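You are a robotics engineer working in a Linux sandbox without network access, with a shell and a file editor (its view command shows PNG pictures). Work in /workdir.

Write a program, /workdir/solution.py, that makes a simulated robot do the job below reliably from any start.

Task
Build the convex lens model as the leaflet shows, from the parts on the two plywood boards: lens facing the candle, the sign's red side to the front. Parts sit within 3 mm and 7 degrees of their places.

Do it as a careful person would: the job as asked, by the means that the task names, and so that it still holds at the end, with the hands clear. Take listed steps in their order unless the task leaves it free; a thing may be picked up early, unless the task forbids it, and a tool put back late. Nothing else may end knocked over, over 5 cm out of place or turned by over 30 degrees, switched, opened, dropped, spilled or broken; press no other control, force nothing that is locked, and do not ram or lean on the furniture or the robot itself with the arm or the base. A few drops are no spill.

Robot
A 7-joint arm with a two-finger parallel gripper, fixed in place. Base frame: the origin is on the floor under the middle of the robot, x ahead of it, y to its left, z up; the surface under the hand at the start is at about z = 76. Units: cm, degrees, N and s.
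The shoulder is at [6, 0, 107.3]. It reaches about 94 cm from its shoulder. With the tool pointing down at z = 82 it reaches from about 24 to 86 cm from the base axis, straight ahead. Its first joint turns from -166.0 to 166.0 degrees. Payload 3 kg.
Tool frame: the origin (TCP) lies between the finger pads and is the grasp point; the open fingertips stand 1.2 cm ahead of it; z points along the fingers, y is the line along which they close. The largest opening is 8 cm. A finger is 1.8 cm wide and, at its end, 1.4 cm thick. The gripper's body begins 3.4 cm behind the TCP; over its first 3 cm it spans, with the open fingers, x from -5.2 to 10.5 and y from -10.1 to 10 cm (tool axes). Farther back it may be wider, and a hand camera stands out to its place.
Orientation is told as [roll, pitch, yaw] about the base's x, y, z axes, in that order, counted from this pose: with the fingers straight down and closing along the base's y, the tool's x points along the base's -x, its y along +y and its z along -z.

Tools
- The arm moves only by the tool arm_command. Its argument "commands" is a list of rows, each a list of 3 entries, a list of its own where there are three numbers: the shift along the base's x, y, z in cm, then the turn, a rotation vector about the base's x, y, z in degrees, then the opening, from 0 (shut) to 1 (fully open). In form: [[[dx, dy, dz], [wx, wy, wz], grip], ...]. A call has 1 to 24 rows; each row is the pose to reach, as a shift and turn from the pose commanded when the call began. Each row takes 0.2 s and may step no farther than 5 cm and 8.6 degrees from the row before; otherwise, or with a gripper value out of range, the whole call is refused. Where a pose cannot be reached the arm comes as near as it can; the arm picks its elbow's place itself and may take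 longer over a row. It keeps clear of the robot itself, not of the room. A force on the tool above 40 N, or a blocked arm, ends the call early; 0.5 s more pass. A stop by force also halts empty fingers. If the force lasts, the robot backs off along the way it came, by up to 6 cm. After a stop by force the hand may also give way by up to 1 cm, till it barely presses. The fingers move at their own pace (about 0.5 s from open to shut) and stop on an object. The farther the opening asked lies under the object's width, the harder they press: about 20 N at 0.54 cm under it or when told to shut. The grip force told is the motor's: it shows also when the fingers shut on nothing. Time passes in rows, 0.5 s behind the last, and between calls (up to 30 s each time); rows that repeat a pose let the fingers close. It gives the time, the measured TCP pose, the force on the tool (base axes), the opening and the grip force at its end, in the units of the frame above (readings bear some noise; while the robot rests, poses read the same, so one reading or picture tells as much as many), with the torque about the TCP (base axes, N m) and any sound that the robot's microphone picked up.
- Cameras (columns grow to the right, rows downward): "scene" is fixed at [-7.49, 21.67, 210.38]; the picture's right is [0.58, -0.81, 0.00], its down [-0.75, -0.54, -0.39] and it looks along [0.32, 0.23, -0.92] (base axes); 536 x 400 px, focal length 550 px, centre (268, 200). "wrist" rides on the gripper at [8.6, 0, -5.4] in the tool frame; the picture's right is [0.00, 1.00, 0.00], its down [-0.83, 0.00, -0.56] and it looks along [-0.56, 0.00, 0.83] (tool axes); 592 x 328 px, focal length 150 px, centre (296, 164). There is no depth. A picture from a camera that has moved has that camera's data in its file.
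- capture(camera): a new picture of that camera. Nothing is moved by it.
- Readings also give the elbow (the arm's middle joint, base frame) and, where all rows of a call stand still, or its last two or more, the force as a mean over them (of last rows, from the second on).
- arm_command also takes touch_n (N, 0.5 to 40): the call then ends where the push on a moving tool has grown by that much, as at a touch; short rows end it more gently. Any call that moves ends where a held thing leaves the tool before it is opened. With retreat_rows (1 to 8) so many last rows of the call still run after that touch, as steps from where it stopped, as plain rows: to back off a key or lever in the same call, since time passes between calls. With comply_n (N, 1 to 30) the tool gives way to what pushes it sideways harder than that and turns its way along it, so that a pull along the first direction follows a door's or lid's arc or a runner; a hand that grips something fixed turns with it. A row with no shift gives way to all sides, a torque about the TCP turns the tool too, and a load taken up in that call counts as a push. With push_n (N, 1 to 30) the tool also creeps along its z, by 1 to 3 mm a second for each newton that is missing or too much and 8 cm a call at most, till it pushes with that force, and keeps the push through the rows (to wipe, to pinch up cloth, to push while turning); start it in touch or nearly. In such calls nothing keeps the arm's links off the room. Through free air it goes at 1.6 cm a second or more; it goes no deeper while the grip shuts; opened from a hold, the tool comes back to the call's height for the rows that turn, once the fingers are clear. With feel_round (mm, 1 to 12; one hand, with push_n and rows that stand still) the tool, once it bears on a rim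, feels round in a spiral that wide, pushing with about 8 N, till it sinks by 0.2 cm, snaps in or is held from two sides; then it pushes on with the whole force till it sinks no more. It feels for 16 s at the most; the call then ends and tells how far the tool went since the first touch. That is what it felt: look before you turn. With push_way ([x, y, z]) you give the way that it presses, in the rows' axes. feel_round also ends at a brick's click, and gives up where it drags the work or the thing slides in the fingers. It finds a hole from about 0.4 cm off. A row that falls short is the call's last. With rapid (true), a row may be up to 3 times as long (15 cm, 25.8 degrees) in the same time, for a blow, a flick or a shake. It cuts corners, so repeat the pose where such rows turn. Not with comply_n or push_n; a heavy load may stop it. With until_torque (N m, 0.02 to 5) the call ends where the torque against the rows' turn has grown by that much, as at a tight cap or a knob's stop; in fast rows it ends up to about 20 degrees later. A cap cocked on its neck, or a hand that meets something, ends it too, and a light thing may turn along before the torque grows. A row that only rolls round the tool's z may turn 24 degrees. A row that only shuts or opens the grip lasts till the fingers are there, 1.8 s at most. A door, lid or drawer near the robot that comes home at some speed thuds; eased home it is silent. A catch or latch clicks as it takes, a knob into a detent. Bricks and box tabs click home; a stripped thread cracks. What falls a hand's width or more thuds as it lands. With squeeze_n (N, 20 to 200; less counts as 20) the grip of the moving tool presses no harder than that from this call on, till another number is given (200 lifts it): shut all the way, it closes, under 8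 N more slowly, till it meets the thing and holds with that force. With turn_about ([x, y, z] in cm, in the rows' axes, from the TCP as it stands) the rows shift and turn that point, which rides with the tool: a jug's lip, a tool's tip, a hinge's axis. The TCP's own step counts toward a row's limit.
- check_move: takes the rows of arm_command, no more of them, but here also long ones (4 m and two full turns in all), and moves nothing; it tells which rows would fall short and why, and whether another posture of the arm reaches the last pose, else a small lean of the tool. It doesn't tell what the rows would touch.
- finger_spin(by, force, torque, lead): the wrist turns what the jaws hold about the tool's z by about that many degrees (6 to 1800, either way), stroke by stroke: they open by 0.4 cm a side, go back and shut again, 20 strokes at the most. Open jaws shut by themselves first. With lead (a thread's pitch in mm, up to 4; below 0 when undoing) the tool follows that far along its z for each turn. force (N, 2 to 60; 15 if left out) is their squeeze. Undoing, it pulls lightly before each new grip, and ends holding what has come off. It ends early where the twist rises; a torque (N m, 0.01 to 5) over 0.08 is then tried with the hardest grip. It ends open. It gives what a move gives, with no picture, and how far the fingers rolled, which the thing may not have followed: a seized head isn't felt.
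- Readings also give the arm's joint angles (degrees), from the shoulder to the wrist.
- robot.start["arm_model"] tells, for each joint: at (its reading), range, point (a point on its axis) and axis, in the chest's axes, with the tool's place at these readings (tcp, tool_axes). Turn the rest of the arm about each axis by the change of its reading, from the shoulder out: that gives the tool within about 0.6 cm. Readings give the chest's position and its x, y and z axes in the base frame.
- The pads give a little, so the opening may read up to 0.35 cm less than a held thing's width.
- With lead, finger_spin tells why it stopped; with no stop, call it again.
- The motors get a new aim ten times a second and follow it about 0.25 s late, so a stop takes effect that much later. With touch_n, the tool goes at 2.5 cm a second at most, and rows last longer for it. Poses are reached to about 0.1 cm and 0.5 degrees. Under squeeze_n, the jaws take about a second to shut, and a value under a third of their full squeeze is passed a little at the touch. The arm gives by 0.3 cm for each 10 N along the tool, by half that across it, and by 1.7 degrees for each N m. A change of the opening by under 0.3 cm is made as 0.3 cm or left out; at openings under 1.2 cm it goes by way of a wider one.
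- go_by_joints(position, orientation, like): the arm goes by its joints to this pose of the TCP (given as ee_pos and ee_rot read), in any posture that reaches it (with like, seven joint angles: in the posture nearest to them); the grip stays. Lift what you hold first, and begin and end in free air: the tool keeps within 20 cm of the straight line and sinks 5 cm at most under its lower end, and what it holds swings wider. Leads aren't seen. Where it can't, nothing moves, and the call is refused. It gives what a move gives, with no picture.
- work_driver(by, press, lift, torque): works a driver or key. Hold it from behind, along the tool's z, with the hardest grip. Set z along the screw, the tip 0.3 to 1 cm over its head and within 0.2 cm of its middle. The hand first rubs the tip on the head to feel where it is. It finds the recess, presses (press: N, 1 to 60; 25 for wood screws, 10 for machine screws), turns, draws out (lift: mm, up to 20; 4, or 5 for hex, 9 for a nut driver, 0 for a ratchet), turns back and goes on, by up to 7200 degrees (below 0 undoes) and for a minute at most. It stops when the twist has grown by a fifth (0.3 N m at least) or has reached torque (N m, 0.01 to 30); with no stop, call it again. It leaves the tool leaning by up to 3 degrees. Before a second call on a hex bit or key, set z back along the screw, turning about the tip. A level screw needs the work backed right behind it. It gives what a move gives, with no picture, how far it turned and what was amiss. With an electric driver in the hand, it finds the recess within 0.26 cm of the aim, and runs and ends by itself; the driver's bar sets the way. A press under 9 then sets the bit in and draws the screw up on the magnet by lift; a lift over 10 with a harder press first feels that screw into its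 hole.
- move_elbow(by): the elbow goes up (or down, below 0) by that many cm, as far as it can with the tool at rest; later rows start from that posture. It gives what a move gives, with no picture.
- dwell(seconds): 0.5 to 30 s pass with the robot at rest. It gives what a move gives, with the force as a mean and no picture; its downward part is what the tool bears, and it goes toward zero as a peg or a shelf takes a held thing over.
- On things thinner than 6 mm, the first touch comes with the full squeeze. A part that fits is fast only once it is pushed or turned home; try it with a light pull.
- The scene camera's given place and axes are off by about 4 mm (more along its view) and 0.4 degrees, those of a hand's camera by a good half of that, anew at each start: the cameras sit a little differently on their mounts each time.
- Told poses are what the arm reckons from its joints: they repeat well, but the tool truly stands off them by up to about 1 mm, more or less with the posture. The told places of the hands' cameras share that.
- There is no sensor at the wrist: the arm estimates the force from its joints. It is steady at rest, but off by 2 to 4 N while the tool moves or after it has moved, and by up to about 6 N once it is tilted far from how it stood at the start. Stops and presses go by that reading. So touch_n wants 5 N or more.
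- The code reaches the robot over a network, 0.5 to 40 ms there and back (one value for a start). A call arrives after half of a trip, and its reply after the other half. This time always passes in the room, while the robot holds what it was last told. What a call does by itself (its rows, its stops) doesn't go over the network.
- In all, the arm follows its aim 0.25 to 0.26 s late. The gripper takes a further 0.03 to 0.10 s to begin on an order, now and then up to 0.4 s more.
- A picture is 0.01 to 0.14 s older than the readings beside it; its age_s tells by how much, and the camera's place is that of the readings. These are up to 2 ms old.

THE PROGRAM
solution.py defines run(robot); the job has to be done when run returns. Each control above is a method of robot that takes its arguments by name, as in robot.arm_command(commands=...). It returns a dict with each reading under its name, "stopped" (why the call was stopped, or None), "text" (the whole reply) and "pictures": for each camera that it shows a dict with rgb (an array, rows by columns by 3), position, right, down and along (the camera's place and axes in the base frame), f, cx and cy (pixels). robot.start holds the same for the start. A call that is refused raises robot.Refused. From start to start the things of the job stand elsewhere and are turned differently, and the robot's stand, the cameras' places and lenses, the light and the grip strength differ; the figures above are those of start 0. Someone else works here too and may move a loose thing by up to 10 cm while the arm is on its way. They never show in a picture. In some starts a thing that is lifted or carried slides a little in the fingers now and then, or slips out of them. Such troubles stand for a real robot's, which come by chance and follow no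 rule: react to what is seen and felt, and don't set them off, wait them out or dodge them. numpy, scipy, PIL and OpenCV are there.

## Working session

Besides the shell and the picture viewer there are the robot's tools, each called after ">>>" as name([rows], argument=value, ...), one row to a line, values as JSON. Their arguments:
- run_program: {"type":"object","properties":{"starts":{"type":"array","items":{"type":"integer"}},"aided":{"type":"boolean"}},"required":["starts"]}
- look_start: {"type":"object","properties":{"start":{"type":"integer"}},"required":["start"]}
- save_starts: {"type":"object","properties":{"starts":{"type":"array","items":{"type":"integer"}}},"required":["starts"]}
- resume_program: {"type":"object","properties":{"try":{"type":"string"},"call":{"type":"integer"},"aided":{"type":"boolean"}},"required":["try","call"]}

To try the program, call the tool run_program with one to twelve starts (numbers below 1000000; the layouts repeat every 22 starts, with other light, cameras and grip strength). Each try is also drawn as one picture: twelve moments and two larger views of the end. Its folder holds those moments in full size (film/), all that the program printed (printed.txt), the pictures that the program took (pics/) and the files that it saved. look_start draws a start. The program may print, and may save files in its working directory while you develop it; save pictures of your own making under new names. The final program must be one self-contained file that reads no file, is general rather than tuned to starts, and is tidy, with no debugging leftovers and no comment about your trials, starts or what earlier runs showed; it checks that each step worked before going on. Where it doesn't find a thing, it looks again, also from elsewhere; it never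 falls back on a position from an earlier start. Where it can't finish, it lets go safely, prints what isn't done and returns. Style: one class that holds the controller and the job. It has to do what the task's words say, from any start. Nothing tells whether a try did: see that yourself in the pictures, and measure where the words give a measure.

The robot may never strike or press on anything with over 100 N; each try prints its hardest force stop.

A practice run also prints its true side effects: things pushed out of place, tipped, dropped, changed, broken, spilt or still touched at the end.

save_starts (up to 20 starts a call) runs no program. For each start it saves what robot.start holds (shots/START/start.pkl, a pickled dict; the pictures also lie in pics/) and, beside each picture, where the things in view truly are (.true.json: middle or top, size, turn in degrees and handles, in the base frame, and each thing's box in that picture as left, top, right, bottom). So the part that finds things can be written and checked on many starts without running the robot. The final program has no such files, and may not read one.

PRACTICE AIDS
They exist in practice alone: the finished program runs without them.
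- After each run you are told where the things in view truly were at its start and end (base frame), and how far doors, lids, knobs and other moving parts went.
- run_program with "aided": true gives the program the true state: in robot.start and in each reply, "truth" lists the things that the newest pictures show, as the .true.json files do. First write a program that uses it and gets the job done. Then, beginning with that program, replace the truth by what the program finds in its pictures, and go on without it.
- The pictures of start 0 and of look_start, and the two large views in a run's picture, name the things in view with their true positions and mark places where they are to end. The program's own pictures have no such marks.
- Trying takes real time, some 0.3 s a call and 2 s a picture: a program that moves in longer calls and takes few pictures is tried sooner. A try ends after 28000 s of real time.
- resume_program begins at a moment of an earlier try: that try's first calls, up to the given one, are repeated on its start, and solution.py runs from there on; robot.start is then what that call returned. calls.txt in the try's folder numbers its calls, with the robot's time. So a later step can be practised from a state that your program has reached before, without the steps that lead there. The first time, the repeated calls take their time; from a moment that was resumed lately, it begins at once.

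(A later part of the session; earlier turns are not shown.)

```bash
cd /workdir && cat measure.py && cat probe.py && cmp solution.py final2.py && echo same
cat > e050.txt <<'EOF'
2022 58.4 16.1 -88 61.2 31.3 79.1 -87 54.4 30.9 79.1 -87 57.9 31.1 84.8 3 53.7 9.4 79.8 -88 58.3 16.7 82.2 2 58.4 16.7 86.7 -178 58.9 2.2 78.7 127 58.9 2.2 81.7 -29
2023 35.2 53.1 -36 21.0 59.1 79.1 -35 25.0 64.6 79.1 -35 23.1 61.9 84.8 -125 37.6 45.2 79.8 -36 34.7 53.5 82.2 54 34.6 53.4 86.7 55 46.5 44.9 78.7 -31 46.5 44.9 81.7 154
2024 38.5 55.5 -45 30.3 68.5 79.1 136 25.5 63.7 79.1 -44 27.9 66.1 84.8 -135 39.8 47.4 79.8 -45 38.2 55.8 82.2 -135 38.1 55.8 86.7 46 48.4 45.6 78.7 -42 48.4 45.6 81.7 166
2025 29.6 45.8 -48 22.2 59.3 79.1 -49 17.1 54.7 79.1 -49 19.6 57.0 84.8 -139 30.3 37.6 79.8 -48 29.2 46.2 82.2 42 29.1 46.3 86.7 -138 39.0 35.5 78.7 -33 39.0 35.5 81.7 27
2026 35.9 62.4 -42 22.5 70.0 79.1 136 27.1 75.0 79.1 -44 24.9 72.6 84.8 -133 37.3 54.2 79.8 -42 35.4 62.8 82.2 48 35.6 62.7 86.7 57 46.3 53.0 78.7 -3 46.3 53.0 81.7 128
2027 35.0 51.2 -32 24.1 62.1 79.1 -32 20.5 56.4 79.1 149 22.3 59.3 84.8 58 37.9 43.5 79.8 -32 34.6 51.5 82.2 58 34.6 51.4 86.7 58 46.9 43.7 78.7 -3 46.8 43.8 81.7 -27
2028 42.6 50.6 -41 29.1 57.8 79.1 140 33.5 63.0 79.1 140 31.3 60.5 84.8 -131 44.2 42.4 79.8 -41 42.2 51.1 82.2 49 42.2 51.0 86.7 49 53.1 41.4 78.7 -149 53.1 41.5 81.7 24
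2029 29.9 62.5 -48 17.4 71.4 79.1 133 22.4 76.0 79.1 -47 20.0 73.5 84.8 -138 30.6 54.3 79.8 -48 29.6 63.0 82.2 42 29.6 63.1 86.7 42 39.2 52.2 78.7 -15 39.2 52.2 81.7 40
2030 40.7 49.6 161 53.7 41.5 79.1 -20 56.0 48.0 79.1 160 54.7 44.8 84.8 -109 36.0 56.5 79.8 161 41.0 49.6 82.2 71 41.0 49.6 86.7 71 27.5 54.2 78.7 116 27.5 54.2 81.7 134
2031 38.7 55.1 -57 33.4 69.5 79.1 122 27.7 65.8 79.1 122 30.7 67.6 84.8 32 38.1 46.9 79.8 -57 38.5 55.5 82.2 33 38.5 55.6 86.7 24 46.4 43.4 78.7 157 46.4 43.4 81.7 -87
2032 38.4 48.2 -34 24.1 53.8 79.1 145 27.9 59.4 79.1 -34 26.0 56.6 84.8 -124 41.0 40.2 79.8 -34 38.0 48.5 82.2 56 38.0 48.5 86.7 57 50.0 40.4 78.7 113 50.0 40.5 81.7 21
EOF
python measure.py e050.txt; echo; python measure.py e047.txt
```

```text
import sys,numpy as np
# per line: start | base x y yaw | then x y z yaw for block, block, screen, sign, cup, lens, cap, candle
N=['blk','blk','screen','sign','cup','lens','cap','candle']
G=np.array([(-15,3.4,79.1),(-15,-3.4,79.1),(-15,0,84.8),(6.6,-5,79.8),(-.52,0,82.2),(-.52,0,86.7),(14,0,78.7),(14,0,81.7)])
for l in open(sys.argv[1]):
    v=list(map(float,l.split())); s,b,P=int(v[0]),v[1:4],np.reshape(v[4:],(8,4))
    def loc(a):
        c,n=np.cos(np.radians(a)),np.sin(np.radians(a)); q=np.c_[(P[:,:2]-b[:2])@np.array([[c,-n],[n,c]]),P[:,2]]
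        if q[0,1]<0: q[[0,1]]=q[[1,0]]
        return np.linalg.norm(q-G,axis=1)*10
    e=loc(b[2]); d=P[:,3]-b[2]
    y=[(d[0]+90)%180-90,(d[1]+90)%180-90,d[2]%180-90,(d[3]+180)%360-180,d[4]%180-90,d[5]%180-90]
    print(s,'mm',e.round(1),'worst',N[e.argmax()],'| yaw',np.array(y).astype(int))
def run(robot):
    for camera in ("wrist", "scene"):
        for t in robot.capture(camera=camera).get("truth") or []:
            if t["name"] == "round glass lens":
                print({k: v for k, v in t.items() if k != "box"})
                return
same
2022 mm [1.2 1.1 0.3 1.  1.1 0.8 0.9 0.9] worst blk | yaw [1 1 1 0 0 0]
2023 mm [0.9 0.9 0.4 0.2 1.2 1.8 0.4 0.4] worst lens | yaw [1 1 1 0 0 1]
2024 mm [0.1 0.1 0.1 2.  1.  0.8 0.  0. ] worst sign | yaw [1 1 0 0 0 1]
2025 mm [1.3 0.7 0.6 0.5 0.5 1.9 1.1 1.1] worst lens | yaw [-1 -1 -1  0  0  0]
2026 mm [0.8 0.9 2.2 1.7 1.2 1.  0.3 0.3] worst screen | yaw [-2 -2 -1  0  0  9]
2027 mm [0.7 1.4 1.5 0.6 0.5 0.9 0.9 0.8] worst screen | yaw [0 1 0 0 0 0]
2028 mm [0.1 0.9 0.6 1.4 1.6 0.6 0.7 1.1] worst cup | yaw [1 1 0 0 0 0]
2029 mm [0.8 0.7 2.  0.5 1.2 2.2 1.2 1.2] worst lens | yaw [1 1 0 0 0 0]
2030 mm [0.8 0.7 2.  0.9 2.6 2.6 0.6 0.6] worst cup | yaw [-1 -1  0  0  0  0]
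2031 mm [0.4 0.4 1.9 0.6 0.9 1.  0.9 0.9] worst screen | yaw [-1 -1 -1  0  0 -9]
2032 mm [0.3 0.5 0.4 1.8 0.3 0.3 0.3 1.3] worst sign | yaw [-1  0  0  0  0  1]

2011 mm [0.9 0.4 0.2 1.1 1.8 2.7 1.  2.4] worst lens | yaw [-1 -1  0  0  0  0]
2012 mm [1.8 1.  1.8 0.7 0.9 1.5 0.6 0.6] worst screen | yaw [0 0 0 0 1 5]
2013 mm [1.6 1.4 0.4 2.2 1.6 2.5 0.7 0.7] worst lens | yaw [-1 -1 -1  0 -1  0]
2014 mm [1.3 0.6 2.6 1.4 1.  0.7 1.  1. ] worst screen | yaw [ 0  1  0  0 -1 -1]
2015 mm [1.9 1.4 1.3 0.3 1.7 0.8 1.  1. ] worst blk | yaw [1 1 0 0 0 0]
2016 mm [0.3 0.5 0.4 1.  1.6 0.3 1.2 1. ] worst cup | yaw [ 1  1  0  0  0 -9]
2017 mm [0.4 1.3 0.8 1.1 0.7 0.5 1.  1. ] worst blk | yaw [-1 -1 -1  0 -1  0]
2018 mm [0.5 0.7 1.1 1.3 0.7 1.9 0.8 1.2] worst lens | yaw [-1 -1 -1  0  0  0]
2019 mm [0.4 0.9 0.9 0.8 0.6 0.6 1.1 2.3] worst candle | yaw [-1 -1 -1  0  0 -1]
2020 mm [1.1 0.4 2.  0.7 1.4 1.6 0.1 0.1] worst screen | yaw [-1 -1 -1  0  0  9]
2021 mm [1.  0.9 2.3 0.7 0.8 1.7 1.  1. ] worst screen | yaw [ 0 -1  0  1  0  0]
```

```bash
cd /workdir && ls && wc -l solution.py
```

```text
__pycache__
brief.sh
build.sh
cam.py
cstat.py
dev.py
devtruth.py
devview.py
e042.txt
e047.txt
e050.txt
e1.py
e10.py
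e2.py
e3.py
e4.py
e5.py
e6.py
e7.py
e8.py
e9.py
ed.py
exp.py
fallback1.py
final1.py
final2.py
geo.py
hooks.json
istat.py
istat2.py
main.py
main_before.py
measure.py
pics
probe.py
r1.py
replay.py
runs
seg.sh
sets.py
shots
solution.py
src
src_v1
src_v2
src_v3
src_v4
src_v5
src_v6
src_v7
start0
t1.py
t10.py
t11.py
t12.py
t13.py
t14.py
t15.py
t16.py
t17.py
t18.py
t2.py
t20.py
t21.py
t22.py
t23.py
t24.py
t25.py
t26.py
t27.py
t28.py
t29.py
t3.py
t30.py
t31.py
t32.py
t33.py
t34.py
t35.py
t36.pkl
t36.py
t37.py
t38.py
t39.py
t4.py
t40.pkl
t40.py
t41.py
t42.py
t43.pkl
t43.py
t44.py
t45.py
t5.py
t6.py
t7.py
t8.py
t9.py
tr.py
up.py
v
var.py
verdict.py
wrapper.py
1771 solution.py
```

```bash
cd /workdir && cp probe.py solution.py && tail -2 runs/050_start2026/calls.txt && tail -2 runs/050_start2031/calls.txt
```

```text
329 726.3 s arm_command
330 726.3 s capture
444 1015.8 s arm_command
445 1015.8 s capture
```

>>> resume_program(try="050_start2026", call=330, aided=true)

```text
start 2026: the program ran to its end; ended at 726 s after 1 calls; force stops 0; side effects: none; picture: runs/051_start2026/film.png
truly, at the start (base frame, cm): lens model base middle [35.9, 62.4, 77.8], turned -42.0 degrees; slotted block middle [-3.4, 82.9, 77.2], turned -105.0 degrees; slotted block middle [8.8, 72.5, 79.2], turned -45.0 degrees; white screen board middle [14.3, 83.0, 82.1], turned -45.0 degrees; red title sign middle [10.6, 79.2, 78.9], turned -45.0 degrees; slit paper cup middle [58.2, 44.1, 81.4], turned 40.0 degrees; round glass lens middle [51.5, 39.0, 78.9], turned -140.0 degrees; green bottle cap middle [51.2, 32.7, 78.5], turned 170.0 degrees; yellow candle middle [56.9, 31.8, 80.0], turned 130.0 degrees
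truly, at the end (base frame, cm): lens model base middle [35.9, 62.4, 77.8], turned -42.0 degrees; slotted block middle [22.5, 70.0, 79.1], turned 136.0 degrees; slotted block middle [27.1, 75.0, 79.1], turned -44.0 degrees; white screen board middle [24.9, 72.6, 84.8], turned -133.0 degrees; red title sign middle [37.3, 54.2, 79.8], turned -42.0 degrees; slit paper cup middle [35.4, 62.8, 82.2], turned 48.0 degrees; round glass lens middle [35.6, 62.7, 86.7], turned 57.0 degrees; green bottle cap middle [46.3, 53.0, 78.7], turned -3.0 degrees; yellow candle middle [46.3, 53.0, 81.7], turned 128.0 degrees
truly, parts that move: lighter trigger slides from 0 (shut) to 8 (open) mm: -0 at the start, -0 to -0 on the way, -0 at the end; matchbox tray slides from 0 (shut) to 98 (open) mm: 0 at the start, 0 to 0 on the way, 0 at the end
{'name': 'round glass lens', 'centre': [35.6, 62.7, 86.7], 'size': [5.0, 5.0, 0.8], 'yaw': 57.0, 'tilt': 95, 'foot_top_z': [83.3, 90.1]}
```

>>> resume_program(try="050_start2031", call=445, aided=true)

```text
start 2031: the program ran to its end; ended at 1016 s after 1 calls; force stops 0; side effects: none; picture: runs/052_start2031/film.png
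truly, at the start (base frame, cm): lens model base middle [38.7, 55.1, 77.8], turned -57.0 degrees; slotted block middle [3.8, 79.2, 79.2], turned 23.0 degrees; slotted block middle [22.8, 76.4, 77.2], turned 9.0 degrees; white screen board middle [12.6, 77.4, 82.1], turned -40.0 degrees; red title sign middle [9.2, 73.4, 78.9], turned -40.0 degrees; slit paper cup middle [59.7, 32.8, 81.4], turned 10.0 degrees; round glass lens middle [50.8, 27.4, 78.9], turned -147.0 degrees; green bottle cap middle [59.8, 15.5, 77.6], turned 59.0 degrees; yellow candle middle [55.2, 19.5, 80.0], turned 123.0 degrees; lens parts board middle [56.6, 26.4, 76.8], turned -57.0 degrees
truly, at the end (base frame, cm): lens model base middle [38.7, 55.1, 77.8], turned -57.0 degrees; slotted block middle [33.4, 69.5, 79.1], turned 122.0 degrees; slotted block middle [27.7, 65.8, 79.1], turned 122.0 degrees; white screen board middle [30.7, 67.6, 84.8], turned 32.0 degrees; red title sign middle [38.1, 46.9, 79.8], turned -57.0 degrees; slit paper cup middle [38.5, 55.5, 82.2], turned 33.0 degrees; round glass lens middle [38.5, 55.6, 86.7], turned 24.0 degrees; green bottle cap middle [46.4, 43.4, 78.7], turned 157.0 degrees; yellow candle middle [46.4, 43.4, 81.7], turned -87.0 degrees
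truly, parts that move: matchbox tray slides from 0 (shut) to 98 (open) mm: 0 at the start, 0 to 0 on the way, 0 at the end
{'name': 'round glass lens', 'centre': [38.5, 55.6, 86.7], 'size': [5.0, 5.0, 0.8], 'yaw': 24.0, 'tilt': 85, 'foot_top_z': [83.3, 90.1]}
```

```bash
cd /workdir && cp final2.py solution.py && cmp solution.py final2.py && echo restored; ls runs | tail -5
```

```text
restored
050_start2030
050_start2031
050_start2032
051_start2026
052_start2031
```

```bash
cd /workdir && cmp solution.py final2.py && python -m py_compile solution.py && echo compiles
grep -nE "^import|^from|^class |^def " solution.py
echo ---; grep -nEi "open\(|pickle|truth|np\.load|imread|imwrite|debug|trial|start [0-9]|earlier run" solution.py
echo ---; for d in runs/047_* runs/050_*; do echo "$d: $(tr '\n' '|' < $d/printed.txt | cut -c1-300)"; done
```

```text
compiles
5:from itertools import product
6:from types import SimpleNamespace
8:import cv2
9:import numpy as np
10:from scipy.spatial.transform import Rotation
16:def unit(v):
20:def dot(a, b):
24:def frame(axes=np.eye(3), origin=np.zeros(3)):
31:def shift(x, y=None, z=None):
35:def turn(axis, angle=1.0):
41:def invert(pose):
46:def carry(pose, points):
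50:def chain(*stacks):
58:def turn_between(a, b):
63:def angle_between(a, b):
67:def heading(pose):
71:def box(xs, ys, zs, pose=np.eye(4)):
79:def prism(radius, zs):
84:def carry_boxes(pose, boxes):
90:def box_gaps(movers, fixed, limit):
112:def hidden(eye, points, boxes, slack=.25):
147:def marks(point, tangent, face, next_face, kind, size):
152:def carry_marks(pose, rows):
158:def edges(rows):
162:def spaced(low, high, step):
167:def stroke(a, b, face, next_face, kind, step):
173:def paint(xs, ys, z, colour, step):
178:def patch(xs, ys, z, colour, step):
186:def cuboid(half, colour, step, bevel=0.0, kind=CORNER):
199:def revolve(rows, count):
203:def ring(radius, z, face, next_face, kind, step):
208:def disc(radii, z, face, colour, step):
215:def wall(radii, zs, colour, step):
225:def drum(radii, zs, colour, step):
231:def recolour(rows, face, colour):
236:def without(rows, xs, ys, zs):
246:def shape(rows, boxes, corners=None, twins=np.eye(4), stances=np.eye(4), spins=None):
255:def rims(*circles):
259:def slab(half):
263:def base_shape():
277:def block_shape():
287:def screen_shape():
292:def sign_shape():
297:def cup_shape():
309:def lens_shape():
314:def cap_shape():
321:def candle_shape():
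327:def board_shape(name, *features):
338:def leaflet_shape():
350:def make_seat(support, place, depth=1.2, fall=0.0):
355:def fan(most):
359:def clears(grips, part):
364:def make_grips(name, sides, slants, depths):
430:def colour_maps(rgb):
446:def compress(rgb):
451:def edge_maps(image):
467:def make_view(shot, hand=None):
476:def project(view, points):
481:def depth_map(view, boxes):
502:def in_sight(view, depth, poses, rows):
524:def evidence(view, depth, poses, rows, slack):
540:def edge_errors(view, depth, pose, rows, reach):
612:class LensModelBuilder:
1770:def run(robot):
---
---
runs/047_start2011: The model is built.|
runs/047_start2012: The model is built.|
runs/047_start2013: Trouble: the cup doesn't go into its place|Trouble: the candle doesn't go into its place|The model is built.|
runs/047_start2014: Trouble: the screen doesn't go into its place|The model is built.|
runs/047_start2015: The model is built.|
runs/047_start2016: The model is built.|
runs/047_start2017: The model is built.|
runs/047_start2018: The model is built.|
runs/047_start2019: The model is built.|
runs/047_start2020: The model is built.|
runs/047_start2021: The model is built.|
runs/050_start2022: Trouble: the candle doesn't go into its place|The model is built.|
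runs/050_start2023: The model is built.|
runs/050_start2024: The model is built.|
runs/050_start2025: The model is built.|
runs/050_start2026: The model is built.|
runs/050_start2027: The model is built.|
runs/050_start2028: The model is built.|
runs/050_start2029: The model is built.|
runs/050_start2030: Trouble: things have moved round the first block|The model is built.|
runs/050_start2031: Trouble: things have moved round the first block|Trouble: the arm stopped on its way: stopped in row 13: the held thing left the tool; the commanded pose is now the measured one|The model is built.|
runs/050_start2032: The model is built.|
```

View /workdir/runs/050_start2031/film.png

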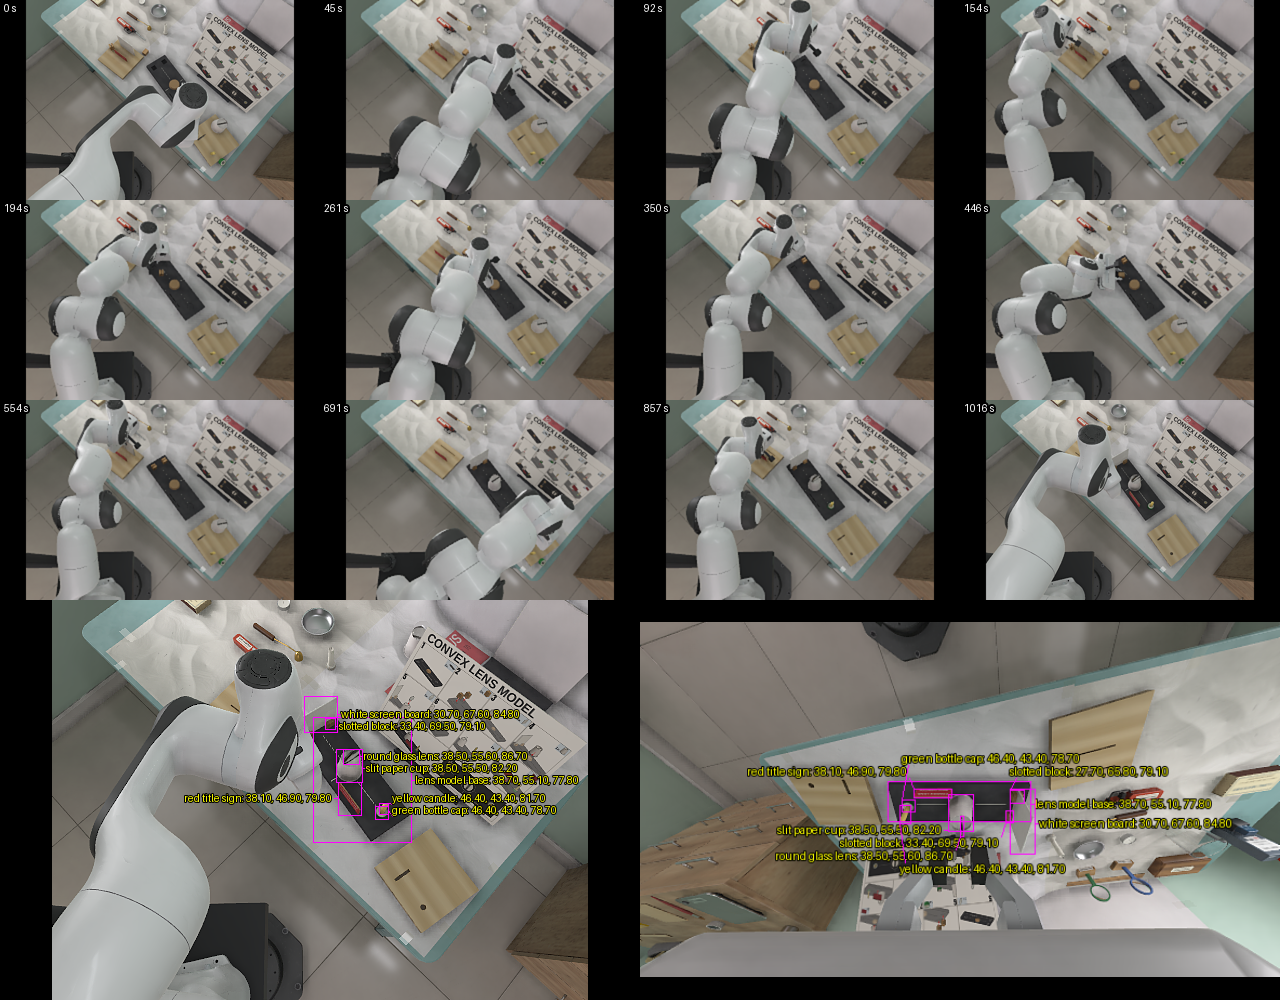

